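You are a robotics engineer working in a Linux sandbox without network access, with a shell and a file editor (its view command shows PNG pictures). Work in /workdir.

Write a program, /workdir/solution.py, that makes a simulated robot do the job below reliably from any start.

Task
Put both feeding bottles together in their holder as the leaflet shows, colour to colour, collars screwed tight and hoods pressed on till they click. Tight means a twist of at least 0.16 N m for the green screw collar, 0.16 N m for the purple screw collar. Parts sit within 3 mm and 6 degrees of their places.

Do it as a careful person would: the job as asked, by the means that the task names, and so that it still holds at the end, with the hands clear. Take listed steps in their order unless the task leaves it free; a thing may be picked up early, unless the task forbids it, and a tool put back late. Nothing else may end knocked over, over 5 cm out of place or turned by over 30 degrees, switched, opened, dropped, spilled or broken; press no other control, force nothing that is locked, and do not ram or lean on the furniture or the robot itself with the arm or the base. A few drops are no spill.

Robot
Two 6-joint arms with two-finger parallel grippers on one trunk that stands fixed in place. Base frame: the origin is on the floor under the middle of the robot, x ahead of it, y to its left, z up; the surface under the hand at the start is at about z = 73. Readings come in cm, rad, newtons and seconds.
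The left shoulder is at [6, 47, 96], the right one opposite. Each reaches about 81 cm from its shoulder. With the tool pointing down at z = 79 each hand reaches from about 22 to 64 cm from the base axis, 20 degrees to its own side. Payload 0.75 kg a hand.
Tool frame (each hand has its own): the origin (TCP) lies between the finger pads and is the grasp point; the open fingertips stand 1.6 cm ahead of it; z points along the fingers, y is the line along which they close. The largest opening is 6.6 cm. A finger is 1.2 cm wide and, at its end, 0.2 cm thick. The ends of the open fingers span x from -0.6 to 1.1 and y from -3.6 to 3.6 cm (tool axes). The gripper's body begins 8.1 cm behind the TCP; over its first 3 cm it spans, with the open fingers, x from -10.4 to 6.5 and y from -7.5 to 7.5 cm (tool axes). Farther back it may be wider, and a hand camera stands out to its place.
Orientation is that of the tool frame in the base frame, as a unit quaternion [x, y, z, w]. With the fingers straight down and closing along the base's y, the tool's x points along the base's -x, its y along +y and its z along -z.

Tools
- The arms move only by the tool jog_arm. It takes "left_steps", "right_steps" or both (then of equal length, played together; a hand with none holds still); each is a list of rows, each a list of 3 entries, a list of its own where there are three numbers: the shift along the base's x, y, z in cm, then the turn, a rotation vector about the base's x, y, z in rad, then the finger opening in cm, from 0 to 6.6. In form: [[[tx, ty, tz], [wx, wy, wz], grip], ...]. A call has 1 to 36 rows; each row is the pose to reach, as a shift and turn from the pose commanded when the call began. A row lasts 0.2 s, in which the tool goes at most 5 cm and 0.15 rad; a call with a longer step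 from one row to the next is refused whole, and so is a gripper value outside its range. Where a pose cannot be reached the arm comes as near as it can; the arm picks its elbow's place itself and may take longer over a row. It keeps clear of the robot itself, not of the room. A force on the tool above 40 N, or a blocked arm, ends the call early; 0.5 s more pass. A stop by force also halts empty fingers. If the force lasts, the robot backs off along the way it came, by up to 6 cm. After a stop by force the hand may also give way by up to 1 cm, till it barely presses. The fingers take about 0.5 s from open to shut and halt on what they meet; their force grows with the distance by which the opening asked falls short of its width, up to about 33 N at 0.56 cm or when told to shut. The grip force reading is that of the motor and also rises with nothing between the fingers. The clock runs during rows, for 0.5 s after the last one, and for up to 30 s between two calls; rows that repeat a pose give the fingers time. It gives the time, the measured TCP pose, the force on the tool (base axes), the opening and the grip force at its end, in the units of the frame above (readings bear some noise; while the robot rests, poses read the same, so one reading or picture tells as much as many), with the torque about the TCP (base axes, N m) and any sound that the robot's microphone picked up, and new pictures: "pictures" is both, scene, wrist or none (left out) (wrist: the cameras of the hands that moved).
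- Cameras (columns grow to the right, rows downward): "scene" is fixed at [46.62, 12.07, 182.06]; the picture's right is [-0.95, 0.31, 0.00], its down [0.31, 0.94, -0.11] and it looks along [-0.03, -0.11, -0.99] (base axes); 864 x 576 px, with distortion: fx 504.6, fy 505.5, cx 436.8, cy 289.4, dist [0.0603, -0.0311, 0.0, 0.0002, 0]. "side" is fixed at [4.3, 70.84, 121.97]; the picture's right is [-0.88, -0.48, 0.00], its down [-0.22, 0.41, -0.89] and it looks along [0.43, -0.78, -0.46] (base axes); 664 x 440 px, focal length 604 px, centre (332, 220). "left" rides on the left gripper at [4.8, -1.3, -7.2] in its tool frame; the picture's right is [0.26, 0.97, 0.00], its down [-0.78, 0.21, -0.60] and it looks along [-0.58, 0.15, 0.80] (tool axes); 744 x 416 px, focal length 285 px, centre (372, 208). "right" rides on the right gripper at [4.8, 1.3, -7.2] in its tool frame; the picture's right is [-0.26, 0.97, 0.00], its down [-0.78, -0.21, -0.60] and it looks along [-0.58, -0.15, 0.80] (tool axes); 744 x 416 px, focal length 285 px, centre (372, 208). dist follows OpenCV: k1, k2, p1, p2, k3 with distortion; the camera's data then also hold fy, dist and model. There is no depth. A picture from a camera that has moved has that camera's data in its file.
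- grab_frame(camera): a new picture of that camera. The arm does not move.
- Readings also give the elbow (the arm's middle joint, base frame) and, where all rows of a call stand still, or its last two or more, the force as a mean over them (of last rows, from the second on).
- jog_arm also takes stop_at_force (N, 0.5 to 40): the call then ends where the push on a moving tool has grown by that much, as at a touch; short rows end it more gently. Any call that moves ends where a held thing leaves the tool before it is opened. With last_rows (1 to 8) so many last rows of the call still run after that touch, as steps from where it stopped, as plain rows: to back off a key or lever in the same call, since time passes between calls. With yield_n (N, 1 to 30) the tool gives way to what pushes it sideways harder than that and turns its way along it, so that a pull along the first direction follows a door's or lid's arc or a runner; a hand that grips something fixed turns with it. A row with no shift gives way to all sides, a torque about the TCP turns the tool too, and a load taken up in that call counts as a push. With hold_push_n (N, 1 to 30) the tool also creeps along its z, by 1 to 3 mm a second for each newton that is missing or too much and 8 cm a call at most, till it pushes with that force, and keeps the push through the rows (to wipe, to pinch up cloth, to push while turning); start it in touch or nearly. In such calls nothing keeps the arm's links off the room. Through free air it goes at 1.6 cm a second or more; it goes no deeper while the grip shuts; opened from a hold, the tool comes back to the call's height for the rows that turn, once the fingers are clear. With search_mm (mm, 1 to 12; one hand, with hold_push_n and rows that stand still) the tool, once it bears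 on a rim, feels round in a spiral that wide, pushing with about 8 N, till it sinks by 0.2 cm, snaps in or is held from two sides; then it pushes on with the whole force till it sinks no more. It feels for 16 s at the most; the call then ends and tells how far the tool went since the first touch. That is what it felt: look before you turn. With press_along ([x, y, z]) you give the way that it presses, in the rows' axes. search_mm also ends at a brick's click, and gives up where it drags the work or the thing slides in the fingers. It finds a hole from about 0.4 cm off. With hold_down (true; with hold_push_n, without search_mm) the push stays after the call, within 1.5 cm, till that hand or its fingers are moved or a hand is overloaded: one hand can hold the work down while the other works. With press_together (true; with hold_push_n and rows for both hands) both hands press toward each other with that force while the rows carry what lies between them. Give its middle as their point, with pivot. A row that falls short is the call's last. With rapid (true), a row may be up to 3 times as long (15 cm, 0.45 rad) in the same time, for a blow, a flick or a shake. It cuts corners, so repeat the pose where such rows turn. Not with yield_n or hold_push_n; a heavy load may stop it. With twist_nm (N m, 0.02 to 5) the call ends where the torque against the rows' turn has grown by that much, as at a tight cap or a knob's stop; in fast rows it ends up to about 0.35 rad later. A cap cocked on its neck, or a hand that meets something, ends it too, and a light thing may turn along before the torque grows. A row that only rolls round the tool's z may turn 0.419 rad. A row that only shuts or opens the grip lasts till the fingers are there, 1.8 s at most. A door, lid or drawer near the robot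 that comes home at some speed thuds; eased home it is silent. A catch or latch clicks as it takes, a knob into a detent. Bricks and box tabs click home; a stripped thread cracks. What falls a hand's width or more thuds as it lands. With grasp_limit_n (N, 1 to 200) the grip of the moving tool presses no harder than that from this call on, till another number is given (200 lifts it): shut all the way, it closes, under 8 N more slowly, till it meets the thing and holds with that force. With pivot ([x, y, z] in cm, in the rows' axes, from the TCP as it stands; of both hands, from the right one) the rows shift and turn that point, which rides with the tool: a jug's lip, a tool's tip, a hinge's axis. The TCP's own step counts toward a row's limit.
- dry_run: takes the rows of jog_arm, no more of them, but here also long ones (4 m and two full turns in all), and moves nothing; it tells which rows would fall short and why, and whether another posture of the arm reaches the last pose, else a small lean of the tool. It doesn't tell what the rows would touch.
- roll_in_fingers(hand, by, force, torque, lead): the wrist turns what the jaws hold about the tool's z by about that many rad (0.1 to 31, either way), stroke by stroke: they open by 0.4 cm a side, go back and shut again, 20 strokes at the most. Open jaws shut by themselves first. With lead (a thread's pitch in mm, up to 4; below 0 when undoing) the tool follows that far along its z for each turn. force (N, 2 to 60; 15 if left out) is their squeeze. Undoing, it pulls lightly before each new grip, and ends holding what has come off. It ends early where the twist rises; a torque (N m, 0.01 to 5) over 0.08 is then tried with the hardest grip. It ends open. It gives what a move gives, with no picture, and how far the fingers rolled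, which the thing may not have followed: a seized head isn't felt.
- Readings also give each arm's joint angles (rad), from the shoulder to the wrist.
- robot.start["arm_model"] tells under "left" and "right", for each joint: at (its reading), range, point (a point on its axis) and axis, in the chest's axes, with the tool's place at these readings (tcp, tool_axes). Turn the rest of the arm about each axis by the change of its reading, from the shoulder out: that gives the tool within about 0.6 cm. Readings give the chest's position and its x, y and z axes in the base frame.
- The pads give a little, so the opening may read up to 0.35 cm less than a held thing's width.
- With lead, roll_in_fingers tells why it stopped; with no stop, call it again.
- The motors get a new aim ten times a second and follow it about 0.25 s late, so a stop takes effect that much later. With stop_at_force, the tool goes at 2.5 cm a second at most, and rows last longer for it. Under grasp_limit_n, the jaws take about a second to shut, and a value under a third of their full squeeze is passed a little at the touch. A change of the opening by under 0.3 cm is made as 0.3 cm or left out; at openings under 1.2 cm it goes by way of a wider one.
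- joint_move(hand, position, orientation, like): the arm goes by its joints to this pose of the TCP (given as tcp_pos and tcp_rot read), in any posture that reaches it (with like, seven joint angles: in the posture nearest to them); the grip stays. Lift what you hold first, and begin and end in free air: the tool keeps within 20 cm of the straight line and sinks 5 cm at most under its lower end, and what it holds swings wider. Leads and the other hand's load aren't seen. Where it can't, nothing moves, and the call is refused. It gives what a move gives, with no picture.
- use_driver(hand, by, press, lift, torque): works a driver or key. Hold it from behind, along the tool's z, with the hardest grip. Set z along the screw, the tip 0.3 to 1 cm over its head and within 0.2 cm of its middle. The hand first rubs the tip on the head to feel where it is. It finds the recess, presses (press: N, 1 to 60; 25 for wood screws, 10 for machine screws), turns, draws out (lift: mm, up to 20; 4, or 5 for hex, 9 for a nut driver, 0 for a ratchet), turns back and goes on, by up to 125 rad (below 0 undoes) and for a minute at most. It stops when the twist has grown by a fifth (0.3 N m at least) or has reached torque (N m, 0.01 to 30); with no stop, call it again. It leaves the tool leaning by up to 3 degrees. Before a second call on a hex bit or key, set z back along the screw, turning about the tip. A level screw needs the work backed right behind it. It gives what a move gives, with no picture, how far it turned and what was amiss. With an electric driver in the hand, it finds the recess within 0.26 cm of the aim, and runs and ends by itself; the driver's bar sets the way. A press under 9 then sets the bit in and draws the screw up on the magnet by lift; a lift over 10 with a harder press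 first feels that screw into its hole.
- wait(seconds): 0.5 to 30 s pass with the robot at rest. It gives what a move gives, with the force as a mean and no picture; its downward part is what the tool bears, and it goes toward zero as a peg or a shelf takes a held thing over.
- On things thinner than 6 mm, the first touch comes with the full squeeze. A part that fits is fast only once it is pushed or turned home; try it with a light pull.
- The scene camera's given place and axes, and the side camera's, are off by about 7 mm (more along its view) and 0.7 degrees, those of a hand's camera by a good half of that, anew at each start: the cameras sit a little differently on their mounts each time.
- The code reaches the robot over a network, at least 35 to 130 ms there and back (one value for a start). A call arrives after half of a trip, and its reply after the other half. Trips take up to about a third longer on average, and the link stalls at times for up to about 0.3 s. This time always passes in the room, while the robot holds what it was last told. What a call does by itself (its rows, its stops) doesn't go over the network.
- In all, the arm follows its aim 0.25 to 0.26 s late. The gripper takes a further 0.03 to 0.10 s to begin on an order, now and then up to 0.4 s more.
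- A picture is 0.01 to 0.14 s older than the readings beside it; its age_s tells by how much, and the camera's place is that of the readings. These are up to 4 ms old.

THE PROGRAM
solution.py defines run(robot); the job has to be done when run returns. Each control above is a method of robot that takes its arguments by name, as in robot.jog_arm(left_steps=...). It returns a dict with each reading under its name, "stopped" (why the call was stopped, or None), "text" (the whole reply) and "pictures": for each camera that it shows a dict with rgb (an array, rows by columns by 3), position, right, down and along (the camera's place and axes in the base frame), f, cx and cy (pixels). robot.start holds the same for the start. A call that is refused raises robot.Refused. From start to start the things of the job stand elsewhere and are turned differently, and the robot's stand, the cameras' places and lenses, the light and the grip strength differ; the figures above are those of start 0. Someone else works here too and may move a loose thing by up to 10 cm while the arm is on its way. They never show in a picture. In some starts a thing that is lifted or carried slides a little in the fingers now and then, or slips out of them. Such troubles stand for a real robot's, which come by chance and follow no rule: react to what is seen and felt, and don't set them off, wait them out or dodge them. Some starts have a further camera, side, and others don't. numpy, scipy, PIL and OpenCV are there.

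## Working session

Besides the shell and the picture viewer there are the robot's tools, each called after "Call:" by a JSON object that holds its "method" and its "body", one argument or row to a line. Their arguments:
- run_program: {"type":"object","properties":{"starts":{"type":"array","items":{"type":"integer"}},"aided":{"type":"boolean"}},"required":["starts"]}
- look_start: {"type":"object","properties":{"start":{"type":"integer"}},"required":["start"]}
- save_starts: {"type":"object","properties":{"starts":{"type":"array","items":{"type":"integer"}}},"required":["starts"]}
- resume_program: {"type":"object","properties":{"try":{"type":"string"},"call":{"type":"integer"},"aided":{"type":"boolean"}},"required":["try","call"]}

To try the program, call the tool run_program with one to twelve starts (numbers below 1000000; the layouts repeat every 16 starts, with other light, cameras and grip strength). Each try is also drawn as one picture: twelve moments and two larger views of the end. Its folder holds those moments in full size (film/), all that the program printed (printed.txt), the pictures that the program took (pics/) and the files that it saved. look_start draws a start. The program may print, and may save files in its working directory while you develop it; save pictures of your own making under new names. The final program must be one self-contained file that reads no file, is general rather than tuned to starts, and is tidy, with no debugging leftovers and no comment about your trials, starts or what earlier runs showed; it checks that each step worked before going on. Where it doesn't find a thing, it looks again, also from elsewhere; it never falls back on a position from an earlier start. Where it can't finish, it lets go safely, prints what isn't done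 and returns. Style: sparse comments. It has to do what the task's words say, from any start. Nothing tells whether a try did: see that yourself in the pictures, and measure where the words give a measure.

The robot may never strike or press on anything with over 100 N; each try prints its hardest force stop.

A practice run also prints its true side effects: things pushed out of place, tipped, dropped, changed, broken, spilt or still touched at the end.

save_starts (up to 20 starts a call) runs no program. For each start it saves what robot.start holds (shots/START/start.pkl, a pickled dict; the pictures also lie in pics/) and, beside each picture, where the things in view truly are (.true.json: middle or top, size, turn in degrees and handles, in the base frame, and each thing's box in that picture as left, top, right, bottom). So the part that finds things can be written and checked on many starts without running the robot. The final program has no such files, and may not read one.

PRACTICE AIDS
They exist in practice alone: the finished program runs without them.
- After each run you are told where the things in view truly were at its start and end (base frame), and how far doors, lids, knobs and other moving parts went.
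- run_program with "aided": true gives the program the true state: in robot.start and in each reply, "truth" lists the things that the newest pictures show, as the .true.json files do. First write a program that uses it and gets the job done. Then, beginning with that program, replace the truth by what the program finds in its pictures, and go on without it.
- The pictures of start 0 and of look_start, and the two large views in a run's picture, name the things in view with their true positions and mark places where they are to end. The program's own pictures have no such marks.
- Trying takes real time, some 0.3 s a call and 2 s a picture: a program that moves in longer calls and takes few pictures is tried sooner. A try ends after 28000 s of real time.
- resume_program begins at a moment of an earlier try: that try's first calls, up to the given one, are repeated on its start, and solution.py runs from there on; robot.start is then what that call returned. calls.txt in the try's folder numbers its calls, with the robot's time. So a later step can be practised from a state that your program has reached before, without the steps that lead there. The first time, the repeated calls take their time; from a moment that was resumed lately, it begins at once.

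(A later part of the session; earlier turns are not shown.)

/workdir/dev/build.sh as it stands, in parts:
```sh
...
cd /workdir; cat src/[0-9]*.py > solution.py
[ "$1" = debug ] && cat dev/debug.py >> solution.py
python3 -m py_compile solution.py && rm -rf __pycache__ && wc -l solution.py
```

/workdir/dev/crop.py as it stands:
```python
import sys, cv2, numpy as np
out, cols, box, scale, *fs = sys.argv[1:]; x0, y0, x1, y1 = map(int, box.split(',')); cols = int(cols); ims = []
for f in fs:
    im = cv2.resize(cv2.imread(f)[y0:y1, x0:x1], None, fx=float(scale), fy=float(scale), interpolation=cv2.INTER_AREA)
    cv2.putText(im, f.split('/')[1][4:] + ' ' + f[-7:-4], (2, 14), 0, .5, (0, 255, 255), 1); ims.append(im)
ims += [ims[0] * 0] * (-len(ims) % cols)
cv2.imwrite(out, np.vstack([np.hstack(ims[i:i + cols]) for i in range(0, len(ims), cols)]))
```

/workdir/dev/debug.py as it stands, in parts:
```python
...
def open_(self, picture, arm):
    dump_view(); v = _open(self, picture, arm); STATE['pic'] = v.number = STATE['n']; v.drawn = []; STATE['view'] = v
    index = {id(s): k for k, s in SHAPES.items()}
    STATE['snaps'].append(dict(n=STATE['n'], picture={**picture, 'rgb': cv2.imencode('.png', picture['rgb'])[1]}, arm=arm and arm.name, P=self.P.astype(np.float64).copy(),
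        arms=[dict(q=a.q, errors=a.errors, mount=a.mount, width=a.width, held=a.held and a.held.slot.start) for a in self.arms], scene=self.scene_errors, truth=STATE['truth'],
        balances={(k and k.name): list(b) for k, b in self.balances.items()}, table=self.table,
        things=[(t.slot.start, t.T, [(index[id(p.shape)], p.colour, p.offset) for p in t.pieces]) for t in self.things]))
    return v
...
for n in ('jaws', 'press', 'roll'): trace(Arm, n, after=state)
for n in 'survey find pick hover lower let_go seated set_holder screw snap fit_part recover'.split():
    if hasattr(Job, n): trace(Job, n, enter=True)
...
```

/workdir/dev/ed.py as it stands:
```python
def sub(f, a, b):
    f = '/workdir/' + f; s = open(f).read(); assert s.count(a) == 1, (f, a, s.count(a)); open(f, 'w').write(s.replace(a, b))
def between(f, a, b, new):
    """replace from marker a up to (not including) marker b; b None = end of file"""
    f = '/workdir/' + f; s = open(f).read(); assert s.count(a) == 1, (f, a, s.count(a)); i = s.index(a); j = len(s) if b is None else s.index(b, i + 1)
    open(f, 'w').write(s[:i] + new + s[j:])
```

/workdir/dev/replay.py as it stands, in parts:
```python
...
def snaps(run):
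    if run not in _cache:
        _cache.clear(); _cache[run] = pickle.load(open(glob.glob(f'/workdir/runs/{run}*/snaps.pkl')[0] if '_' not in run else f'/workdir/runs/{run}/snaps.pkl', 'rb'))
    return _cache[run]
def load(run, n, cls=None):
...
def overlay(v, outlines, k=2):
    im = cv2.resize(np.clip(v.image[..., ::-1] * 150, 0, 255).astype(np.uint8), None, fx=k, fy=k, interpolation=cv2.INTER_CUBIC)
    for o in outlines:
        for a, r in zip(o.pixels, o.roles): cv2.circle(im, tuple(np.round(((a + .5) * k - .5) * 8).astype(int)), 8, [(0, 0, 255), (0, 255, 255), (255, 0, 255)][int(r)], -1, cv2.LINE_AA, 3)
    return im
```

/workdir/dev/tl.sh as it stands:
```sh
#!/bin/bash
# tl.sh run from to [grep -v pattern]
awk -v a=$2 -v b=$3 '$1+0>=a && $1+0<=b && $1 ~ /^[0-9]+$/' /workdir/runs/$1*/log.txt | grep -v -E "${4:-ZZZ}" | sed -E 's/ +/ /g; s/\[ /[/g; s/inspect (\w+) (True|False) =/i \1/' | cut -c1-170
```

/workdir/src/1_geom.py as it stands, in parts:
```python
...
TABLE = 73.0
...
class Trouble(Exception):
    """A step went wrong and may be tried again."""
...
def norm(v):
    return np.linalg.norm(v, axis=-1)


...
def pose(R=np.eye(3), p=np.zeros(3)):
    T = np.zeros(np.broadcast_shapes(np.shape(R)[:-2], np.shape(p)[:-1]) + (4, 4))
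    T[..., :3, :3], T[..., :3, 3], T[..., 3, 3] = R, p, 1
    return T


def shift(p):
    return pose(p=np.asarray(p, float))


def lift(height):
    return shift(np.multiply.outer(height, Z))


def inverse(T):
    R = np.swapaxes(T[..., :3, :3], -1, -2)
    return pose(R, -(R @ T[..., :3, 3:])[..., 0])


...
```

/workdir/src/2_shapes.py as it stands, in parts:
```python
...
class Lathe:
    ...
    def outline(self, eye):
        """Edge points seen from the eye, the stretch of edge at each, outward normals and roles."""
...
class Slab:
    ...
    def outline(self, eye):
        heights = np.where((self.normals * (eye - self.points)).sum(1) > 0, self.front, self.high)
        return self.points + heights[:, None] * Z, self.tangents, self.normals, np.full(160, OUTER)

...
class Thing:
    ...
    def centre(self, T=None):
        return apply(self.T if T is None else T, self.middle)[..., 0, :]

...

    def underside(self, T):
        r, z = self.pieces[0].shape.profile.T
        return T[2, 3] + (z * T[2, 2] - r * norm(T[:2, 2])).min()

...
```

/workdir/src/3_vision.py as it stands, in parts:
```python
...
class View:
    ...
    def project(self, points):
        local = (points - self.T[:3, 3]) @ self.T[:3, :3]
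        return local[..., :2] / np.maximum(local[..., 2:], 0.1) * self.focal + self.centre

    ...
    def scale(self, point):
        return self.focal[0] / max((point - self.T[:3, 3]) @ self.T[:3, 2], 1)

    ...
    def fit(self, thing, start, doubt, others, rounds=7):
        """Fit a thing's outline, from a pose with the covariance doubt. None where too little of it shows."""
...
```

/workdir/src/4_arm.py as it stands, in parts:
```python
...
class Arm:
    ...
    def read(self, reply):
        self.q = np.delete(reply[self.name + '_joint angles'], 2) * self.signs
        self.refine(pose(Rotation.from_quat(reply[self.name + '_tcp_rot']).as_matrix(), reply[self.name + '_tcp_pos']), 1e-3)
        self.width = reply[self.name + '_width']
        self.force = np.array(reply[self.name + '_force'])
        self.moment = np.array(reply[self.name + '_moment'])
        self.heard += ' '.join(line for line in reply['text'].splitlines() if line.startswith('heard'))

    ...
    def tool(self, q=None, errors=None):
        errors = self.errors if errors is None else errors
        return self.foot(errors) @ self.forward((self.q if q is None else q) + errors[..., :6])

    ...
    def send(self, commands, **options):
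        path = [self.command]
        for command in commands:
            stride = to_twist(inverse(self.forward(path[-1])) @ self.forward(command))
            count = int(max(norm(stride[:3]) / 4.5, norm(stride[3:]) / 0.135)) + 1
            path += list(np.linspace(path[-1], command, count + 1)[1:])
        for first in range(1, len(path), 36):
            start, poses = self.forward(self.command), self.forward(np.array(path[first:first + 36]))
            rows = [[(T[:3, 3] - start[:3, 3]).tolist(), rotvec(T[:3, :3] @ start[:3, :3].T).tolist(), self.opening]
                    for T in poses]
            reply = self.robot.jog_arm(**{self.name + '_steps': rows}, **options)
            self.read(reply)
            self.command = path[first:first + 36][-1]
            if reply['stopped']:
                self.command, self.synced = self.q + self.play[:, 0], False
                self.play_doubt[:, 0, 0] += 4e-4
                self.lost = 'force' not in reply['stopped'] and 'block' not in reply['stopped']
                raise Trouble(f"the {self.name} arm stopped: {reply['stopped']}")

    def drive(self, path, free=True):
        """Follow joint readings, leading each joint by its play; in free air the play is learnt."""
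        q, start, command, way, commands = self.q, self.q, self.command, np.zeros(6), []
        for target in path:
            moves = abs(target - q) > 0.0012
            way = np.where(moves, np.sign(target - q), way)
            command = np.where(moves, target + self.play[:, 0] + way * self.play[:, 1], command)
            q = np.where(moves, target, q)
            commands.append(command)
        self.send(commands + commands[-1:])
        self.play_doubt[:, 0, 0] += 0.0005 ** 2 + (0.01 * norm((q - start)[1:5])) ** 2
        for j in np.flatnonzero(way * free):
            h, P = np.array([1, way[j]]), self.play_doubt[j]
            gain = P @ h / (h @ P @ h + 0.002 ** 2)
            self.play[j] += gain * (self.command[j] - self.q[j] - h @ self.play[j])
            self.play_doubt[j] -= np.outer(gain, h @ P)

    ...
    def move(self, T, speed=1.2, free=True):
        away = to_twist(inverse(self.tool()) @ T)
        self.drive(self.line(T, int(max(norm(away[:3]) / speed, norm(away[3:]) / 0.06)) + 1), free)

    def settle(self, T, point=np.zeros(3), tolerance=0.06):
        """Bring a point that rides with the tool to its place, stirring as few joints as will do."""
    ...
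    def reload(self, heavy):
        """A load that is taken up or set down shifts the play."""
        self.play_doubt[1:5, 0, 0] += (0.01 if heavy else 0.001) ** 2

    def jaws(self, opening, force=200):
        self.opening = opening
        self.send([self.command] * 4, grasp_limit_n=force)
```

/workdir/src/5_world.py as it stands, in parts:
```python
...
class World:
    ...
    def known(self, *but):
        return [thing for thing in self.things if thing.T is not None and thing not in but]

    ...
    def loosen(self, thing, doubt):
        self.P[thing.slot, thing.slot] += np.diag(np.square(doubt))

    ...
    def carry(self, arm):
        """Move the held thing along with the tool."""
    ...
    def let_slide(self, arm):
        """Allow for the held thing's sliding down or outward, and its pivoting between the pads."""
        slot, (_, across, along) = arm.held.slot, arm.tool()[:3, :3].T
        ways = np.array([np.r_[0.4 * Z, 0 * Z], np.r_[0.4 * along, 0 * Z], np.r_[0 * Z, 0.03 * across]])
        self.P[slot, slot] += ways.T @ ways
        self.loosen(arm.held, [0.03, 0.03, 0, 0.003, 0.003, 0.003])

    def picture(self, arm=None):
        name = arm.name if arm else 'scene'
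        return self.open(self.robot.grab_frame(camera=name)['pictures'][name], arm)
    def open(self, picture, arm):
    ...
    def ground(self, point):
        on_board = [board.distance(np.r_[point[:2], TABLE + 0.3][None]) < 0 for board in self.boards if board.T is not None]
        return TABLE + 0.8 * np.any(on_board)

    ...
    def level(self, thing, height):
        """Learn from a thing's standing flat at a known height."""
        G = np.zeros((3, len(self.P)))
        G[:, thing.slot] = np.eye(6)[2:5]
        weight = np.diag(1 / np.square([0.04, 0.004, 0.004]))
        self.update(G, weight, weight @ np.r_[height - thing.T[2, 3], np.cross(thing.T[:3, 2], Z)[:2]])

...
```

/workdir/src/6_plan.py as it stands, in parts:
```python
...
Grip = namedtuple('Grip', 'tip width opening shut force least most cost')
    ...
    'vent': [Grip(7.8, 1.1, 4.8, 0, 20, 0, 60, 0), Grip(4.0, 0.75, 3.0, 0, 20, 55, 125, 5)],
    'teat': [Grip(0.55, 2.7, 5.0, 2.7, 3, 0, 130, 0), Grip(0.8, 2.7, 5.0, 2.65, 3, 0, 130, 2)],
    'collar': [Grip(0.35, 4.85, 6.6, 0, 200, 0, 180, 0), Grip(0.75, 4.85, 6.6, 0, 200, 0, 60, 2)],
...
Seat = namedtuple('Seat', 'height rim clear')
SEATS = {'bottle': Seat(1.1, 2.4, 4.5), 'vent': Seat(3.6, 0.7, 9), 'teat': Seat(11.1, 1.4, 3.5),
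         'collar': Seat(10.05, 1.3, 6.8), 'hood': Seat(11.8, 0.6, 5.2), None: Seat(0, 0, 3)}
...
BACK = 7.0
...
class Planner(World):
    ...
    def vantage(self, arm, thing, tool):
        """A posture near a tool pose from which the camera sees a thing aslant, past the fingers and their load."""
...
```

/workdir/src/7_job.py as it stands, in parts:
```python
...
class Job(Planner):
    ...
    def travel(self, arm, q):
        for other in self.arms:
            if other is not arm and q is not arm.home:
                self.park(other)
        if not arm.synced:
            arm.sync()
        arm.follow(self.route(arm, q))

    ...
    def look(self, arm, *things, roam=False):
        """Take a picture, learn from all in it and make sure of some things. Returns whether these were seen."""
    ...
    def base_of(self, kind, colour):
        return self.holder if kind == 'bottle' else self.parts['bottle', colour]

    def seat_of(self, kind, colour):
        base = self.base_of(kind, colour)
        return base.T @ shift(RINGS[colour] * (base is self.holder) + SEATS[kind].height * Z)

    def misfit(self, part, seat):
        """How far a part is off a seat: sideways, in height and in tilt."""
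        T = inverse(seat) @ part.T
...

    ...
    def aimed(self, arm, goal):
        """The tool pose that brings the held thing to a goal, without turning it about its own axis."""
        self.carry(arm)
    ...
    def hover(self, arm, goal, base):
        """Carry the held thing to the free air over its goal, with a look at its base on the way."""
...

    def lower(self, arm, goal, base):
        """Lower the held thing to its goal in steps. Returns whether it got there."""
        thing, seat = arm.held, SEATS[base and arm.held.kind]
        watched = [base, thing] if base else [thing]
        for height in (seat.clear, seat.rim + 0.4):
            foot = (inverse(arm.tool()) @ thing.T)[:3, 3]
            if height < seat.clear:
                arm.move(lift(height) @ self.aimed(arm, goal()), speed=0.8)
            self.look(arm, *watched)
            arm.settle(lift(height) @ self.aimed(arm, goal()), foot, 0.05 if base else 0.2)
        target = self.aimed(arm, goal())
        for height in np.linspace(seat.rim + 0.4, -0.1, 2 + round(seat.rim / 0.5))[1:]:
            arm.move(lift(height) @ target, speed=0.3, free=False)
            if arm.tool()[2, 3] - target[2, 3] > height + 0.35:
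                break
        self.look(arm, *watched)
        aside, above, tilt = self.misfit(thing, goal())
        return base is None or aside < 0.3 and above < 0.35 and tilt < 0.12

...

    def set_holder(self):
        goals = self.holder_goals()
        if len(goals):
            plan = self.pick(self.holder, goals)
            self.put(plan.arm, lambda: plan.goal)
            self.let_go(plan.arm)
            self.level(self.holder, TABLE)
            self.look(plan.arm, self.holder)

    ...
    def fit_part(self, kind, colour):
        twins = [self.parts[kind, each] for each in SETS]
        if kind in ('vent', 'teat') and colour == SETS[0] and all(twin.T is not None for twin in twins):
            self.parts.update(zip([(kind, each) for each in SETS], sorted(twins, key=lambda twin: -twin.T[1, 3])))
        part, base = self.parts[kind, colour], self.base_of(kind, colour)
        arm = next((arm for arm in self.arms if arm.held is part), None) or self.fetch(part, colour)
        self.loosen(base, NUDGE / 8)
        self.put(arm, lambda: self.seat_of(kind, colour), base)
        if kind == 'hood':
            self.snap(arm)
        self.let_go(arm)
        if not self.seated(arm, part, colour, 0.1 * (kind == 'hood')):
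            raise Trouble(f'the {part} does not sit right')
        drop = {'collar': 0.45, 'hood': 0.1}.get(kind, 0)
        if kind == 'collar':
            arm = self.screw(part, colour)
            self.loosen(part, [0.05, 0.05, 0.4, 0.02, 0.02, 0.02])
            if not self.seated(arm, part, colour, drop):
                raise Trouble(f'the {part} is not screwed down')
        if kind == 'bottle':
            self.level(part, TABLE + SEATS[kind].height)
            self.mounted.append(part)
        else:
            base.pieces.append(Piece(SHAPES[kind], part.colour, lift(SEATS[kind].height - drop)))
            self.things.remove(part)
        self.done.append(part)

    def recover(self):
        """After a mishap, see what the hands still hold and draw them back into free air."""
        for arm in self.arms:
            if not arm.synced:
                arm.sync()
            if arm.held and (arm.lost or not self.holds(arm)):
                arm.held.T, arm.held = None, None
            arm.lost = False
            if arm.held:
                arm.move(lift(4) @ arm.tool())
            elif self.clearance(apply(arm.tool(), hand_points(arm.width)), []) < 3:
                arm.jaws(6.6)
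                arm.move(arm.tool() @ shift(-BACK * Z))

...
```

```bash
cd /workdir
PYTHONPATH=dev python3 - <<'E'
from ed import *
sub('src/5_world.py', """        self.loosen(arm.held, [0.03, 0.03, 0, 0.003, 0.003, 0.003])
""", """        self.loosen(arm.held, [0.03, 0.03, 0, 0.003, 0.003, 0.003])
        if arm.held.kind == 'teat':
            arm.held.squash(across, min(arm.width / 2.89, 1))
""")
sub('src/2_shapes.py', """    def underside(self, T):""", """    def squash(self, direction, share):
        local = direction @ self.T[:3, :3]
        self.pieces[0] = self.pieces[0]._replace(offset=pose(np.eye(3) - (1 - share) * np.outer(local, local)))

    def underside(self, T):""")
sub('src/6_plan.py', "[Grip(0.55, 2.7, 5.0, 2.7, 3, 0, 130, 0), Grip(0.8, 2.7, 5.0, 2.65, 3, 0, 130, 2)]", "[Grip(0.55, 2.65, 5.0, 2.4, 2, 0, 130, 0), Grip(0.8, 2.65, 5.0, 2.4, 2, 0, 130, 2)]")
sub('src/6_plan.py', "'bottle': Seat(1.1, 2.4, 4.5)", "'bottle': Seat(1.1, 2.25, 4.5)")
between('src/7_job.py', "    def lower(", "    def set_holder(", '''    def sink(self, arm, target, rim):
        """Go down to a tool pose in short steps. Returns False where the load is caught on the rim."""
        for height in np.linspace(rim + 0.3, -0.1, 2 + round(rim / 0.45))[1:]:
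            arm.move(lift(height) @ target, speed=0.15, free=False)
            above = arm.tool()[2, 3] - target[2, 3]
            if above - height > (0.35 if above > rim - 0.4 else 0.7):
                break
        return above < max(rim - 0.4, 0.3)

    def put(self, arm, goal, base=None):
        """Set the held thing down at its goal. Where it catches on a rim, lift it a little and aim anew."""
        self.hover(arm, goal, base)
        thing, seat = arm.held, SEATS[base and arm.held.kind]
        watched = [base, thing] if base else [thing]
        self.look(arm, *watched)
        arm.settle(lift(seat.clear) @ self.aimed(arm, goal()), tolerance=0.2)
        for _ in range(10):
            arm.move(lift(seat.rim + 0.3) @ self.aimed(arm, goal()), speed=0.5)
            if not self.look(arm, *watched) and base:
                raise Trouble(f'the {thing} is not seen over its place')
            target, foot = self.aimed(arm, goal()), (inverse(arm.tool()) @ thing.T)[:3, 3]
            arm.settle(lift(seat.rim + 0.3) @ target, foot, 0.06 if base else 0.2)
            if self.sink(arm, target, seat.rim) or not base:
                seen = self.look(arm, *watched)
                aside, above, tilt = self.misfit(thing, goal())
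                if not base or seen and aside < 0.35 and above < 0.45 and tilt < 0.12:
                    return
        raise Trouble(f'the {thing} does not go into its place')

    def empty(self, arm):
        thing, arm.held = arm.held, None
        if thing.kind == 'teat':
            thing.squash(Z, 1)
        arm.reload(thing is self.holder)
        return thing

    def let_go(self, arm):
        self.carry(arm)
        self.loosen(self.empty(arm), [0.15, 0.15, 0.2, 0.04, 0.04, 0.04])
        arm.jaws(arm.grip.opening)
        arm.move(arm.tool() @ shift(-BACK * Z))

    def seated(self, arm, part, colour, drop=0.0):
        """Look at a part from two sides and tell whether it sits in its place."""
        base = self.base_of(part.kind, colour)
        self.look(arm, base, part)
        self.travel(arm, self.vantage(arm, part, arm.tool()))
        seen = self.look(arm, base, part)
        seat = lift(-drop) @ self.seat_of(part.kind, colour)
        _, above, tilt = self.misfit(part, seat)
        if not seen or not -0.45 < above < 0.25 or tilt > 0.09:
            return False
        self.level(part, seat[2, 3])
        return self.misfit(part, seat)[0] < 0.25

''')
sub('src/7_job.py', "                arm.held.T, arm.held = None, None\n", "                self.empty(arm).T = None\n")
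sub('src/7_job.py', "            self.level(part, TABLE + SEATS[kind].height)\n", "")
between('src/4_arm.py', "            if reply['stopped']:\n                self.command", "    def drive(", '''            if reply['stopped']:
                self.lost = 'left the tool' in reply['stopped']
                self.command, self.synced = self.q.copy(), 'now the measured one' in reply['stopped']
                raise Trouble(f"the {self.name} arm {reply['stopped']}")

''')
sub('dev/debug.py', "arm=arm and arm.name, P=", "arm=arm and arm.name, mounted=[t.slot.start for t in self.mounted], P=")
sub('dev/debug.py', "'survey find pick hover lower let_go", "'survey find pick hover put sink let_go")
E
dev/build.sh debug
```

```text
1566 solution.py
```

Call:
{"method": "run_program", "body": {
  "starts": [15,0,9],
  "aided": true
}}

```text
start 15: the program ran to its end; ended at 533 s after 339 calls; force stops 0; side effects: none; picture: runs/025_start15/film.png
truly, at the start (base frame, cm): twin bottle holder middle [40.2, -1.8, 74.8], turned -76.0 degrees; green banded bottle middle [54.1, 41.5, 79.2], turned -13.0 degrees; blue vent tube middle [54.5, 26.0, 78.2], turned -90.0 degrees; amber teat middle [46.5, 30.9, 75.8], turned 109.0 degrees; purple banded bottle middle [50.9, -27.3, 79.2], turned -72.0 degrees; blue vent tube middle [53.2, -19.7, 78.2], turned -171.0 degrees; amber teat middle [44.3, -19.9, 75.8], turned -21.0 degrees; green screw collar middle [34.7, 28.3, 74.3], turned -62.0 degrees; green teat hood middle [35.7, 44.7, 75.1], turned 138.0 degrees; purple screw collar middle [34.1, -23.1, 74.3], turned 110.0 degrees; purple teat hood middle [63.8, -26.8, 75.1], turned 78.0 degrees; green bottle board middle [48.5, 32.0, 74.9], turned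 -90.0 degrees
truly, at the end (base frame, cm): twin bottle holder middle [40.2, -1.8, 74.8], turned -76.0 degrees; green banded bottle middle [39.0, 2.9, 79.5], turned -63.0 degrees; blue vent tube middle [39.0, 2.9, 82.1], turned -124.0 degrees; amber teat middle [38.9, 2.9, 87.2], turned 73.0 degrees; purple banded bottle middle [41.3, -6.5, 79.5], turned -28.0 degrees; blue vent tube middle [41.2, -6.5, 82.1], turned -141.0 degrees; amber teat middle [41.1, -6.5, 87.2], turned -5.0 degrees; green screw collar middle [39.0, 2.9, 85.2], turned -167.0 degrees; green teat hood middle [35.7, 44.7, 75.1], turned 138.0 degrees; purple screw collar middle [34.1, -23.1, 74.3], turned 110.0 degrees; purple teat hood middle [63.8, -26.8, 75.1], turned 78.0 degrees; green bottle board middle [48.5, 32.0, 74.9], turned -90.0 degrees; purple bottle board middle [49.5, -26.0, 74.9], turned -90.0 degrees; feeding bottle leaflet middle [80.7, 5.8, 86.3], turned -99.0 degrees
Refused: row 1 steps farther than a row can; nothing moved

start 0: the program ran to its end; ended at 530 s after 334 calls; force stops 0; side effects: none; picture: runs/025_start0/film.png
truly, at the start (base frame, cm): twin bottle holder middle [41.1, -13.9, 74.8], turned -23.0 degrees; green banded bottle middle [56.8, 31.3, 79.2], turned 62.0 degrees; blue vent tube middle [43.9, 36.9, 77.4], turned 20.0 degrees; amber teat middle [56.2, 20.0, 75.8], turned 104.0 degrees; purple banded bottle middle [54.0, -40.2, 79.2], turned 28.0 degrees; blue vent tube middle [35.1, -25.4, 77.4], turned -7.0 degrees; amber teat middle [51.3, -28.0, 75.8], turned 159.0 degrees; green screw collar middle [38.7, 22.6, 75.1], turned 10.0 degrees; green teat hood middle [46.0, 28.5, 75.9], turned -90.0 degrees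; purple screw collar middle [48.5, -46.1, 75.1], turned -119.0 degrees; purple teat hood middle [40.8, -42.3, 75.6], turned 108.0 degrees; purple bottle board middle [54.4, -38.4, 74.9], turned -113.0 degrees; green bottle board middle [48.5, 22.0, 74.9], turned -90.0 degrees
truly, at the end (base frame, cm): twin bottle holder middle [41.2, -1.7, 74.8], turned -63.0 degrees; green banded bottle middle [39.0, 2.6, 79.5], turned 14.0 degrees; blue vent tube middle [39.0, 2.7, 82.1], turned -8.0 degrees; amber teat middle [38.9, 1.9, 88.3], turned 99.0 degrees; purple banded bottle middle [43.4, -6.0, 79.5], turned 85.0 degrees; blue vent tube middle [43.4, -6.0, 82.1], turned -23.0 degrees; amber teat middle [51.3, -28.0, 75.8], turned 159.0 degrees; green screw collar middle [38.7, 22.6, 75.1], turned 10.0 degrees; green teat hood middle [46.0, 28.5, 75.9], turned -90.0 degrees; purple screw collar middle [48.5, -46.1, 75.1], turned -119.0 degrees; purple teat hood middle [40.8, -42.3, 75.6], turned 108.0 degrees; green bottle board middle [48.5, 22.0, 74.9], turned -90.0 degrees; feeding bottle leaflet middle [83.1, 0.3, 86.3], turned -80.0 degrees; purple bottle board middle [54.4, -38.4, 74.9], turned -113.0 degrees
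w 4 (left hand): the held thing left the tool; the commanded pose is now the measured one

start 9: the program ran to its end; ended at 774 s after 538 calls; force stops 0; side effects: fb green collar is still touched; fb green collar does not stay where it was left; picture: runs/025_start9/film.png
truly, at the start (base frame, cm): twin bottle holder middle [36.2, -1.9, 74.8], turned 17.0 degrees; green banded bottle middle [37.1, 50.8, 78.4], turned 84.0 degrees; blue vent tube middle [45.0, 34.0, 78.2], turned 11.0 degrees; amber teat middle [34.1, 31.9, 75.8], turned -120.0 degrees; purple banded bottle middle [61.9, -17.2, 78.4], turned 123.0 degrees; blue vent tube middle [42.8, -35.7, 77.4], turned -165.0 degrees; amber teat middle [29.1, -13.4, 75.0], turned 137.0 degrees; green screw collar middle [30.2, 39.1, 74.9], turned -53.0 degrees; green teat hood middle [47.2, 50.6, 75.1], turned 43.0 degrees; purple screw collar middle [59.0, -29.2, 74.3], turned 5.0 degrees; purple teat hood middle [29.3, -31.5, 75.1], turned -67.0 degrees; green bottle board middle [40.0, 33.0, 74.9], turned -120.0 degrees; purple bottle board middle [44.5, -21.0, 74.9], turned -90.0 degrees; feeding bottle leaflet middle [72.7, 15.4, 86.3], turned -106.0 degrees
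truly, at the end (base frame, cm): twin bottle holder middle [37.8, -0.2, 74.8], turned -42.0 degrees; green banded bottle middle [34.3, 3.0, 79.5], turned 42.0 degrees; blue vent tube middle [34.3, 3.0, 82.1], turned -19.0 degrees; amber teat middle [34.3, 2.9, 87.2], turned 72.0 degrees; purple banded bottle middle [41.4, -3.5, 79.5], turned 154.0 degrees; blue vent tube middle [41.5, -3.4, 82.1], turned -132.0 degrees; amber teat middle [41.5, -3.5, 87.2], turned 69.0 degrees; green screw collar middle [34.1, 3.0, 87.2], turned 130.0 degrees; green teat hood middle [47.2, 50.6, 75.1], turned 43.0 degrees; purple screw collar middle [59.0, -29.2, 74.3], turned 5.0 degrees; purple teat hood middle [29.3, -31.5, 75.1], turned -67.0 degrees; purple bottle board middle [44.5, -21.0, 74.9], turned -90.0 degrees; green bottle board middle [40.0, 33.0, 74.9], turned -120.0 degrees; feeding bottle leaflet middle [72.7, 15.4, 86.3], turned -106.0 degrees
not seen over its place')
<run_path>.Trouble: the green collar is not seen over its place
```

```bash
cd /workdir; for r in 15 0 9; do echo == $r; dev/tl.sh 025_start$r 0 999 | grep -E "TROUBLE|STOPPED|ADOPT|misfit|> fit|< sink.*False|HEARD" | uniq | cut -c1-90 | awk '{printf "%s; ", $0} END {print ""}' | cut -c1-2200; done
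```

```text
== 15
 34 > fit_part bottle green;  58 TROUBLE the green bottle is not seen over its place;  59 > fit_part bottle green;  75 misfit gbot = (0.04 -0.04 0.00) ;  80 misfit gbot = (0.05 -0.06 0.00) ;  80 misfit gbot = (0.05 -0.01 0.00) ;  80 > fit_part bottle purple;  99 TROUBLE the purple bottle is not seen over its place; 100 > fit_part bottle purple; 122 misfit pbot = (0.07 -0.04 0.00) ; 127 misfit pbot = (0.07 -0.06 0.01) ; 127 misfit pbot = (0.09 -0.01 0.00) ; 127 > fit_part vent green; 131 ADOPT bven mark 0.73 [0.34 -0.18 -0.14 -1.26 -1.87 -0.04]; 156 misfit bven = (0.08 -0.10 0.02) ; 161 misfit bven = (0.08 -0.07 0.03) ; 161 misfit bven = (0.09 -0.01 0.00) ; 161 > fit_part vent purple; 188 misfit bven = (0.10 0.00 0.01) ; 193 misfit bven = (0.10 -0.09 0.03) ; 193 misfit bven = (0.13 -0.01 0.00) ; 193 > fit_part teat green; 205 STOPPED stopped in row 4 (left hand): the held thing left the tool; the commanded pose; 205 TROUBLE the left arm stopped in row 4 (left hand): the held thing left the tool; the c; 207 > fit_part teat green; 237 misfit atea = (0.11 0.18 0.03) ; 242 misfit atea = (0.06 -0.15 0.01) ; 242 misfit atea = (0.10 -0.02 0.00) ; 242 > fit_part teat purple; 278 misfit atea = (0.11 -0.14 0.01) ; 283 misfit atea = (0.10 -0.18 0.01) ; 283 misfit atea = (0.16 -0.03 0.00) ; 283 > fit_part collar green; 309 misfit gcol = (0.17 0.09 0.01) ; 314 misfit gcol = (0.06 0.07 0.02) ; 314 misfit gcol = (0.06 0.02 0.00) ; 
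== 0
 53 misfit whol = (0.22 0.05 0.00) ;  56 > fit_part bottle green;  95 misfit gbot = (0.07 -0.06 0.01) ; 100 misfit gbot = (0.05 -0.10 0.01) ; 100 misfit gbot = (0.08 -0.01 0.00) ; 100 > fit_part bottle purple; 134 misfit pbot = (0.05 -0.07 0.01) ; 139 misfit pbot = (0.04 -0.06 0.01) ; 139 misfit pbot = (0.05 -0.01 0.00) ; 139 > fit_part vent green; 173 misfit bven = (0.12 -0.13 0.03) ; 178 misfit bven = (0.09 -0.14 0.04) ; 178 misfit bven = (0.11 -0.02 0.00) ; 178 > fit_part vent purple; 214 misfit bven = (0.08 -0.09 0.01) ; 219 misfit bven = (0.06 -0.12 0.04) ; 219 misfit bven = (0.11 -0.02 0.00) ; 219 > fit_part teat green; 232 STOPPED stopped in row 4 (left hand): the held thing left the tool; the commanded pose; 232 TROUBLE the left arm stopped in row 4 (left hand): the held thing left the tool; the c; 234 > fit_part teat green; 246 STOPPED stopped in row 4 (left hand): the held thing left the tool; the commanded pose; 246 TROUBLE the left arm stopped in row 4 (left hand): the held thing left the tool; the c; 248 > fit_part teat green; 262 STOPPED stopped in row 4 (left hand): the held thing left the tool; the commanded pose; 262 TROUBLE the left arm stopped in row 4 (left hand): the held thing left the tool; the c; 264 > fit_part teat green; 270 ADOPT atea mark 0.79 [-0.12 -0.17 -0.18 -0.25 -0.01 -0.23]; 278 STOPPED stopped in row 4 (left hand): the held thing left the tool; the commanded pose; 278 TROUBLE the left arm stopped in row 4 (left hand): the held thing left the tool; the c; 280 > fit_part teat green; 310 misfit atea = (0.30 0.04 0.01) ; 315 ADOPT atea mark 0.75 [-0.03 -0.29 -0.33 1.85 0.69 0.01]; 315 misfit atea = (0.37 -0.50 0.04) ; 315 TROUBLE the amber teat does not sit right; 315 > fit_part teat green; 317 ADOPT atea mark 0.55 [-0.03 0.3 0.08 15.09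 -0.33 -0.03]; 319 ADOPT atea mark 0.48 [0.23 0.01 0.2 -17.15 -1.07 -0.16]; 334 STOPPED stopped in row 4 (left hand): the held thing left the tool; the commanded pose; 334 TROUBLE the left arm stopped in row 4 (left hand): the held thing left the tool; the c; 
== 9
 56 misfit whol = (0.17 0.05 0.01) ;  59 > fit_part bottle green;  94 misfit gbot = (0.09 0.11 0.01) ;  99 misfit gbot = (0.06 -0.03 0.00) ;  99 misfit gbot = (0.06 -0.01 0.00) ;  99 > fit_part bottle purple; 139 misfit pbot = (0.09 -0.01 0.01) ; 144 misfit pbot = (0.06 -0.06 0.01) ; 144 misfit pbot = (0.06 -0.01 0.00) ; 144 > fit_part vent green; 173 misfit bven = (0.11 -0.07 0.00) ; 178 misfit bven = (0.09 -0.06 0.02) ; 178 misfit bven = (0.12 -0.01 0.00) ; 178 > fit_part vent purple; 207 misfit bven = (0.04 -0.04 0.02) ; 212 misfit bven = (0.07 -0.09 0.04) ; 212 misfit bven = (0.11 -0.01 0.00) ; 212 > fit_part teat green; 224 STOPPED stopped in row 4 (left hand): the held thing left the tool; the commanded pose; 224 TROUBLE the left arm stopped in row 4 (left hand): the held thing left the tool; the c; 226 > fit_part teat green; 230 ADOPT atea mark 0.59 [-0.22 -0.01 -0.33 -4.65 2.66 0.3 ]; 238 STOPPED stopped in row 4 (left hand): the held thing left the tool; the commanded pose; 238 TROUBLE the left arm stopped in row 4 (left hand): the held thing left the tool; the c; 240 > fit_part teat green; 244 ADOPT atea mark 0.54 [-0.2 -0.07 -0.42 -11. -4.72 0.68]; 246 ADOPT atea mark 0.60 [0.29 -0.02 -0.05 17.3 1.65 -0.12]; 248 ADOPT atea mark 0.71 [-0.14 0.22 0.18 -4.3 3.27 0.33]; 260 STOPPED stopped in row 4 (left hand): the held thing left the tool; the commanded pose; 260 TROUBLE the left arm stopped in row 4 (left hand): the held thing left the tool; the c; 262 > fit_part teat green; 266 ADOPT atea mark 0.68 [0.04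 -0.12 -0.18 -0.27 0.19 -0.24]; 299 misfit atea = (0.09 0.11 0.01) ; 304 ADOPT atea mark 0.75 [0.06 -0.25 -0.31 1.76 -0.21 -0.01]; 304 misfit atea = (0.31 -0.46 0.02) ; 304 TROUBLE the amber teat does not sit right; 304 > fit_part teat green; 349 misfit atea = (0.14 -0.22 0.01) ; 354 misfit atea = (0.08 -0.23 0.01) ; 354 misfit atea = (0.08 -0.03 0.00) ; 354 > fit_part teat purple; 365 STOPPED stopped in row 4 (right hand): the held thing left the tool; the commanded pos; 365 TROUBLE the right arm stopped in row 4 (right hand): the held thing left the tool; the; 367 > fit_part teat purple; 383 STOPPED stopped in row 1 (right hand): the held thing left t
```

```bash
cd /workdir && dev/tl.sh 025_start15 300 345 'pic|plan|travel|TROUBLE|gbot' | cut -c1-150 | tail -32
```

```text
306 move L = miss [-0.84 -0.33 0.94 0.23 0.04 -0.24] F2
307 move L = miss [-1.13 0.41 1.09 0.1 0.03 -0.25] F2
308 move L = miss [-0.96 0.13 1.8 0.03 0.1 -0.21] F3
308 < sink L 1.30 = True 
309 i gcol True 0.56/0.79 tw[-0.01 -0.07 -0.17] at [38.79 3.12 84.27] tilt 0.1 true [38.8, 2.8, 85.5] 1 err [-0.06 3.23 0.9 ]
309 misfit gcol = (0.17 0.09 0.01) 
309 > let_go L
310 jaws L 6.60 = w6.58 at [38.49 3.14 86.02] F[0.5 -0.9 1.4] M[0.09 0. -0.04] q5 2.09
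311 move L = miss [0.67 -0.27 -1.83 0.01 0.03 0.26] F-3
311 > seated L gcol green 0.00
312 i gcol True 0.92/1.00 tw[1.7 0.89 -0.06] at [38.95 3.19 84.25] tilt 0.8 true [39.0, 2.9, 85.5] 0 err [-0.43 3.1 0.76]
314 i gcol True 0.73/0.76 tw[-0.07 0.46 0.5 ] at [38.96 3.19 84.25] tilt 1.0 true [39.0, 2.9, 85.5] 0 err [-0.42 3.13 0.7 ]
314 misfit gcol = (0.06 0.07 0.02) 
314 misfit gcol = (0.06 0.02 0.00) 
314 < seated L gcol green 0.00 = True 
314 > screw gcol green
317 i gcol True 0.72/0.85 tw[0.19 -0.32 0.83] at [38.97 3.21 84.2 ] tilt 0.1 true [39.0, 2.9, 85.5] 0 err [-0.35 3.07 0.24]
318 move L = miss [-2.76 3.02 -0.07 0.18 -0.35 0.16] F1
319 i gcol True 0.50/0.78 tw[0.21 -0.07 0.01] at [38.97 3.2 84.2 ] tilt 0.1 true [39.0, 2.9, 85.5] 0 err [-0.3 3.04 0.22]
327 settle L = miss [0.87 -0.48 -0.11 -0.37 -0.51 0.04] F1
328 jaws L 0 = w4.88 at [39.07 3.14 86.06] F[-3.5 4.3 -0.6] M[-0.08 -0.04 0.06] q5 -2.51
329 press L 22 = w4.88 at [39.08 3.15 86.02] F[1.8 -2.2 14.9] M[0.09 0.2 0.01] q5 -2.51
330 press L 22 = w4.88 at [39.05 3.17 86. ] F[-2.7 1.2 20.2] M[-0.13 -0.04 0.01] q5 -2.51
331 press L 22 = w4.88 at [39.06 3.15 85.97] F[2.5 -3.8 25.5] M[0.09 0.07 0.01] q5 -2.51
332 press L 22 = w4.86 at [39.05 3.17 85.98] F[0. -1.4 18.7] M[-0.01 -0.05 0.03] q5 -2.51
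333 roll L 1.30 = w4.86 at [38.95 3.24 85.89] F[-2. 0.7 18.6] M[0.01 0.02 0.08] q5 -1.23
334 roll L 1.30 = w4.86 at [39.03 3.32 85.79] F[-0.8 0.8 18.7] M[0.06 0.04 0.04] q5 0.10
335 roll L 1.30 = w4.84 at [39.12 3.41 85.7 ] F[-1. 1.8 17.5] M[-0.04 -0.01 0.09] q5 1.41
336 roll L 1.30 = w4.84 at [39.13 3.34 85.64] F[-0.5 -1.7 16.9] M[-0.03 0.07 0.1 ] q5 2.70
337 jaws L 6.60 = w6.56 at [39.13 3.32 85.68] F[-0.6 0.3 -0.2] M[0.01 -0.01 0.02] q5 2.70
338 Traceback (most recent call last):
338 END cpu 47.626015587 robot time 532.6
```

```bash
cd /workdir && dev/tl.sh 025_start9 440 540 'pic|plan|travel|gbot|move|settle' | cut -c1-150 | uniq | head -30; ls runs/025_start9/v4[5-9]*.jpg runs/025_start9/v5*.jpg | sed 's#.*/v##; s/.jpg//' | tr '\n' ' '
```

```text
444 i pbot True 0.48/0.25 tw[0.07 0.16 0.6 ] at [41.41 -3.43 74.1 ] tilt 0.2 true [41.4, -3.5, 79.5] 0 err [-0.11 0.76 0. ]
444 i atea True 0.52/1.00 tw[-0.05 -0.08 0.39] at [41.3 -3.62 87.15] tilt 0.3 true [41.3, -3.6, 89.1] 1 err [-0.04 -0.27 0.49]
451 > sink R 1.40
455 < sink R 1.40 = True 
456 i pbot 0.30/0.24 tw[-0.19 -0.57 -0.32] at [41.41 -3.43 74.1 ] tilt 0.2 true [41.4, -3.5, 79.5] 0 err [-0.11 0.75 0. ]
456 ADOPT atea mark 0.49 [-0.08 0.11 -0.03 9.98 2.62 1.24]
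456 i atea True 0.58/0.95 tw[-0.13 -0.11 -0.36] at [41.32 -3.3 85.45] tilt 10.7 true [41.5, -3.6, 87.5] 11 err [-0.93 -0.58 -0.86]
456 misfit atea = (0.24 0.21 0.19) 
458 i pbot True 0.51/0.37 tw[-0.08 0.13 0.61] at [41.4 -3.42 74.1 ] tilt 0.2 true [41.4, -3.5, 79.5] 0 err [-0.16 0.75 0. ]
458 i atea True 0.51/0.99 tw[0.14 0.85 1.27] at [41.33 -3.57 86.89] tilt 2.0 true [41.4, -3.5, 88.9] 2 err [-0.68 -0.04 -0.07]
465 > sink R 1.40
469 < sink R 1.40 = True 
470 i pbot True 0.60/0.32 tw[-0.02 0.35 0.16] at [41.4 -3.41 74.1 ] tilt 0.2 true [41.4, -3.4, 79.5] 0 err [-0.18 -0.13 -0.01]
470 i atea True 0.52/0.99 tw[-0.28 1.56 0.94] at [41.47 -3.44 85.32] tilt 5.0 true [41.4, -3.3, 87.4] 6 err [0.07 0.22 -0.88]
470 misfit atea = (0.15 0.11 0.09) 
470 > let_go R
471 jaws R 5.00 = w4.99 at [41.36 -3.61 87.36] F[-1.9 -1.7 0.6] M[0.02 0.05 -0.07] q5 2.05
472 > seated R atea purple 0.00
473 i pbot True 0.37/0.35 tw[-0.01 -0.06 -0.17] at [41.4 -3.42 74.1 ] tilt 0.2 true [41.4, -3.5, 79.5] 0 err [-0.2 0.83 -0.01]
473 i atea True 0.79/1.00 tw[0.49 -1.89 -4.1 ] at [41.48 -3.51 85.08] tilt 1.9 true [41.5, -3.5, 87.2] 0 err [-0.4 0.59 -1.26]
475 i pbot True 0.58/0.43 tw[-0.02 -0.26 0.05] at [41.4 -3.42 74.1 ] tilt 0.2 true [41.4, -3.5, 79.5] 0 err [-0.21 0.77 0.01]
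475 i atea True 0.71/0.77 tw[0.32 -0.64 -0.19] at [41.48 -3.49 85.15] tilt 1.4 true [41.5, -3.5, 87.2] 0 err [-0.3 0.56 -0.55]
475 misfit atea = (0.12 -0.06 0.02) 
475 misfit atea = (0.11 -0.01 0.00) 
475 < seated R atea purple 0.00 = True 
475 > fit_part collar green
479 i gcol True 0.56/1.00 tw[-0.31 0.03 1.11] at [30.31 38.94 73.64] tilt 14.8 true [30.2, 39.1, 74.9] 15 err [-1.81 0.13 0.24]
483 i gcol True 0.60/1.00 tw[-0.32 0.11 0.78] at [30.31 38.94 73.64] tilt 14.8 true [30.2, 39.1, 74.9] 15 err [-1.81 0.14 0.25]
486 jaws L 0 200 = w4.84 at [30.48 39.14 75.67] F[-3.5 2.6 5.7] M[0.08 0.05 0.07] q5 0.08
488 i gcol True 0.63/1.00 tw[-0.07 -0.59 0.99] at [30.52 38.73 76.63] tilt 14.9 true [30.4, 38.9, 77.8] 15 err [-1.79 -0.01 1.11]
456 458 470 473 475 477 479 483 488 490 492 495 498 500 503 506 508 512 515 517 521 524 526 529 532 534 538 
```

```bash
cd /workdir && dev/tl.sh 025_start9 489 503 'pic|plan|travel|move|settle' | cut -c1-150 | uniq | head; python3 dev/crop.py /tmp/a.jpg 3 430,0,1050,620 0.85 runs/025_start9/v{488,492,495}.jpg runs/025_start15/v{304,309,319}.jpg 2>&1 | tail -1; ls runs/025_start15/v30*
```

```text
490 i gbot True 0.48/0.55 tw[0.68 -0.89 -1.49] at [34.19 3.05 74.11] tilt 0.1 true [34.3, 3.0, 79.5] 0 err [-1.17 0.41 0.12]
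490 i gcol True 0.51/0.96 tw[-0.13 0.05 0. ] at [25.27 12.23 90.56] tilt 1.5 true [25.4, 12.2, 91.8] 2 err [-1.21 -0.01 0.87]
492 i gbot True 0.60/0.32 tw[-0. -0.09 -1.9 ] at [34.19 3.05 74.11] tilt 0.1 true [34.3, 3.0, 79.5] 0 err [-1.13 0.41 0.11]
492 i gcol True 0.58/0.97 tw[-0.15 -0.02 -0.05] at [33.85 2.65 91.15] tilt 0.3 true [33.9, 2.6, 92.4] 1 err [-0.5 0.49 0.77]
495 i gbot False 0.12/0.28 tw[3.51 -1.39 -0.2 ] at [34.19 3.05 74.11] tilt 0.1 true [34.3, 3.0, 79.5] 0 err [-1.14 0.41 0.11]
495 i gcol True 0.55/1.00 tw[-0.03 -0.01 0.02] at [34.01 3.11 85.62] tilt 0.1 true [34.1, 3.0, 86.9] 1 err [-0.94 1.03 0.47]
495 TROUBLE the green collar is not seen over its place
495 > recover 
496 > fit_part collar green
496 > put L gbot
TypeError: 'NoneType' object is not subscriptable
runs/025_start15/v302.jpg
runs/025_start15/v309.jpg
```

```bash
cd /workdir && cat > /tmp/te.py <<'E'
exec(open('/workdir/dev/replay.py').read())
ims = []
for run, n in [('025_start9', 302), ('025_start9', 304), ('025_start9', 473), ('025_start15', 242), ('025_start9', 228), ('025_start9', 230), ('025_start9', 244), ('025_start0', 270)]:
    try: w, v = load(run, n)
    except StopIteration: print('no', n); continue
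    t = min([t for t in w.things if t.kind == 'teat'], key=lambda t: norm(t.centre() - v.T[:3, 3])); t.squash(Z, 1)
    z = 85.2 if t.T[2, 3] > 80 else w.ground(t.centre()); T = shift([*t.T[:2, 3], z]); o = w.known(t)
    f = v.fit(t, T, np.diag([.3, .3, .001, .001, .001, .001]) ** 2, o); f = v.fit(t, f.T, np.diag([.1, .1, .001, .001, .001, .001]) ** 2, o)
    g = v.fit(t, f.T, np.diag([.3, .3, .3, .05, .05, .05]) ** 2, o)
    print(run, n, f'{f.score:.2f} {g.score:.2f}', g.twist * [10, 10, 10, 57, 57, 57], 'dist', norm(t.centre() - v.T[:3, 3]).round(1))
    im = overlay(v, [v.outline(t, f.T, o)], 4); c = (v.project(t.centre(f.T)) + .5) * 4; h = int(2.7 * v.scale(t.centre()) * 4)
    ims.append(cv2.resize(cv2.getRectSubPix(im, (2 * h, 2 * h), tuple(c)), (420, 420), interpolation=cv2.INTER_CUBIC))
ims += [ims[0] * 0] * (8 - len(ims)); cv2.imwrite('/tmp/a.jpg', np.vstack([np.hstack(ims[:4]), np.hstack(ims[4:])]))
E
python3 /tmp/te.py
```

```text
025_start9 302 0.42 0.66 [ 0.18 -0.35 -3.25 -0.33  0.27 -0.  ] dist 14.7
025_start9 304 0.38 0.49 [ 0.27 -1.26 -1.66  0.75  0.46  0.  ] dist 18.8
025_start9 473 0.63 0.77 [-0.08 -0.55 -3.32 -0.3  -0.02  0.  ] dist 14.3
025_start15 242 0.57 0.75 [ 1.71 -1.27 -2.83  0.57  0.11  0.  ] dist 16.5
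025_start9 228 0.52 0.52 [-0.49 -0.29 -0.19  0.    0.33 -0.  ] dist 145.9
025_start9 230 0.54 0.48 [ 0.74  0.75 -0.99 -2.1   1.86 -0.  ] dist 14.7
025_start9 244 0.48 0.51 [-0.24 -0.08 -0.75  0.2  -0.8   0.  ] dist 14.9
025_start0 270 0.50 0.70 [ 0.11 -0.66 -1.67 -0.3  -0.16  0.  ] dist 15.2
```

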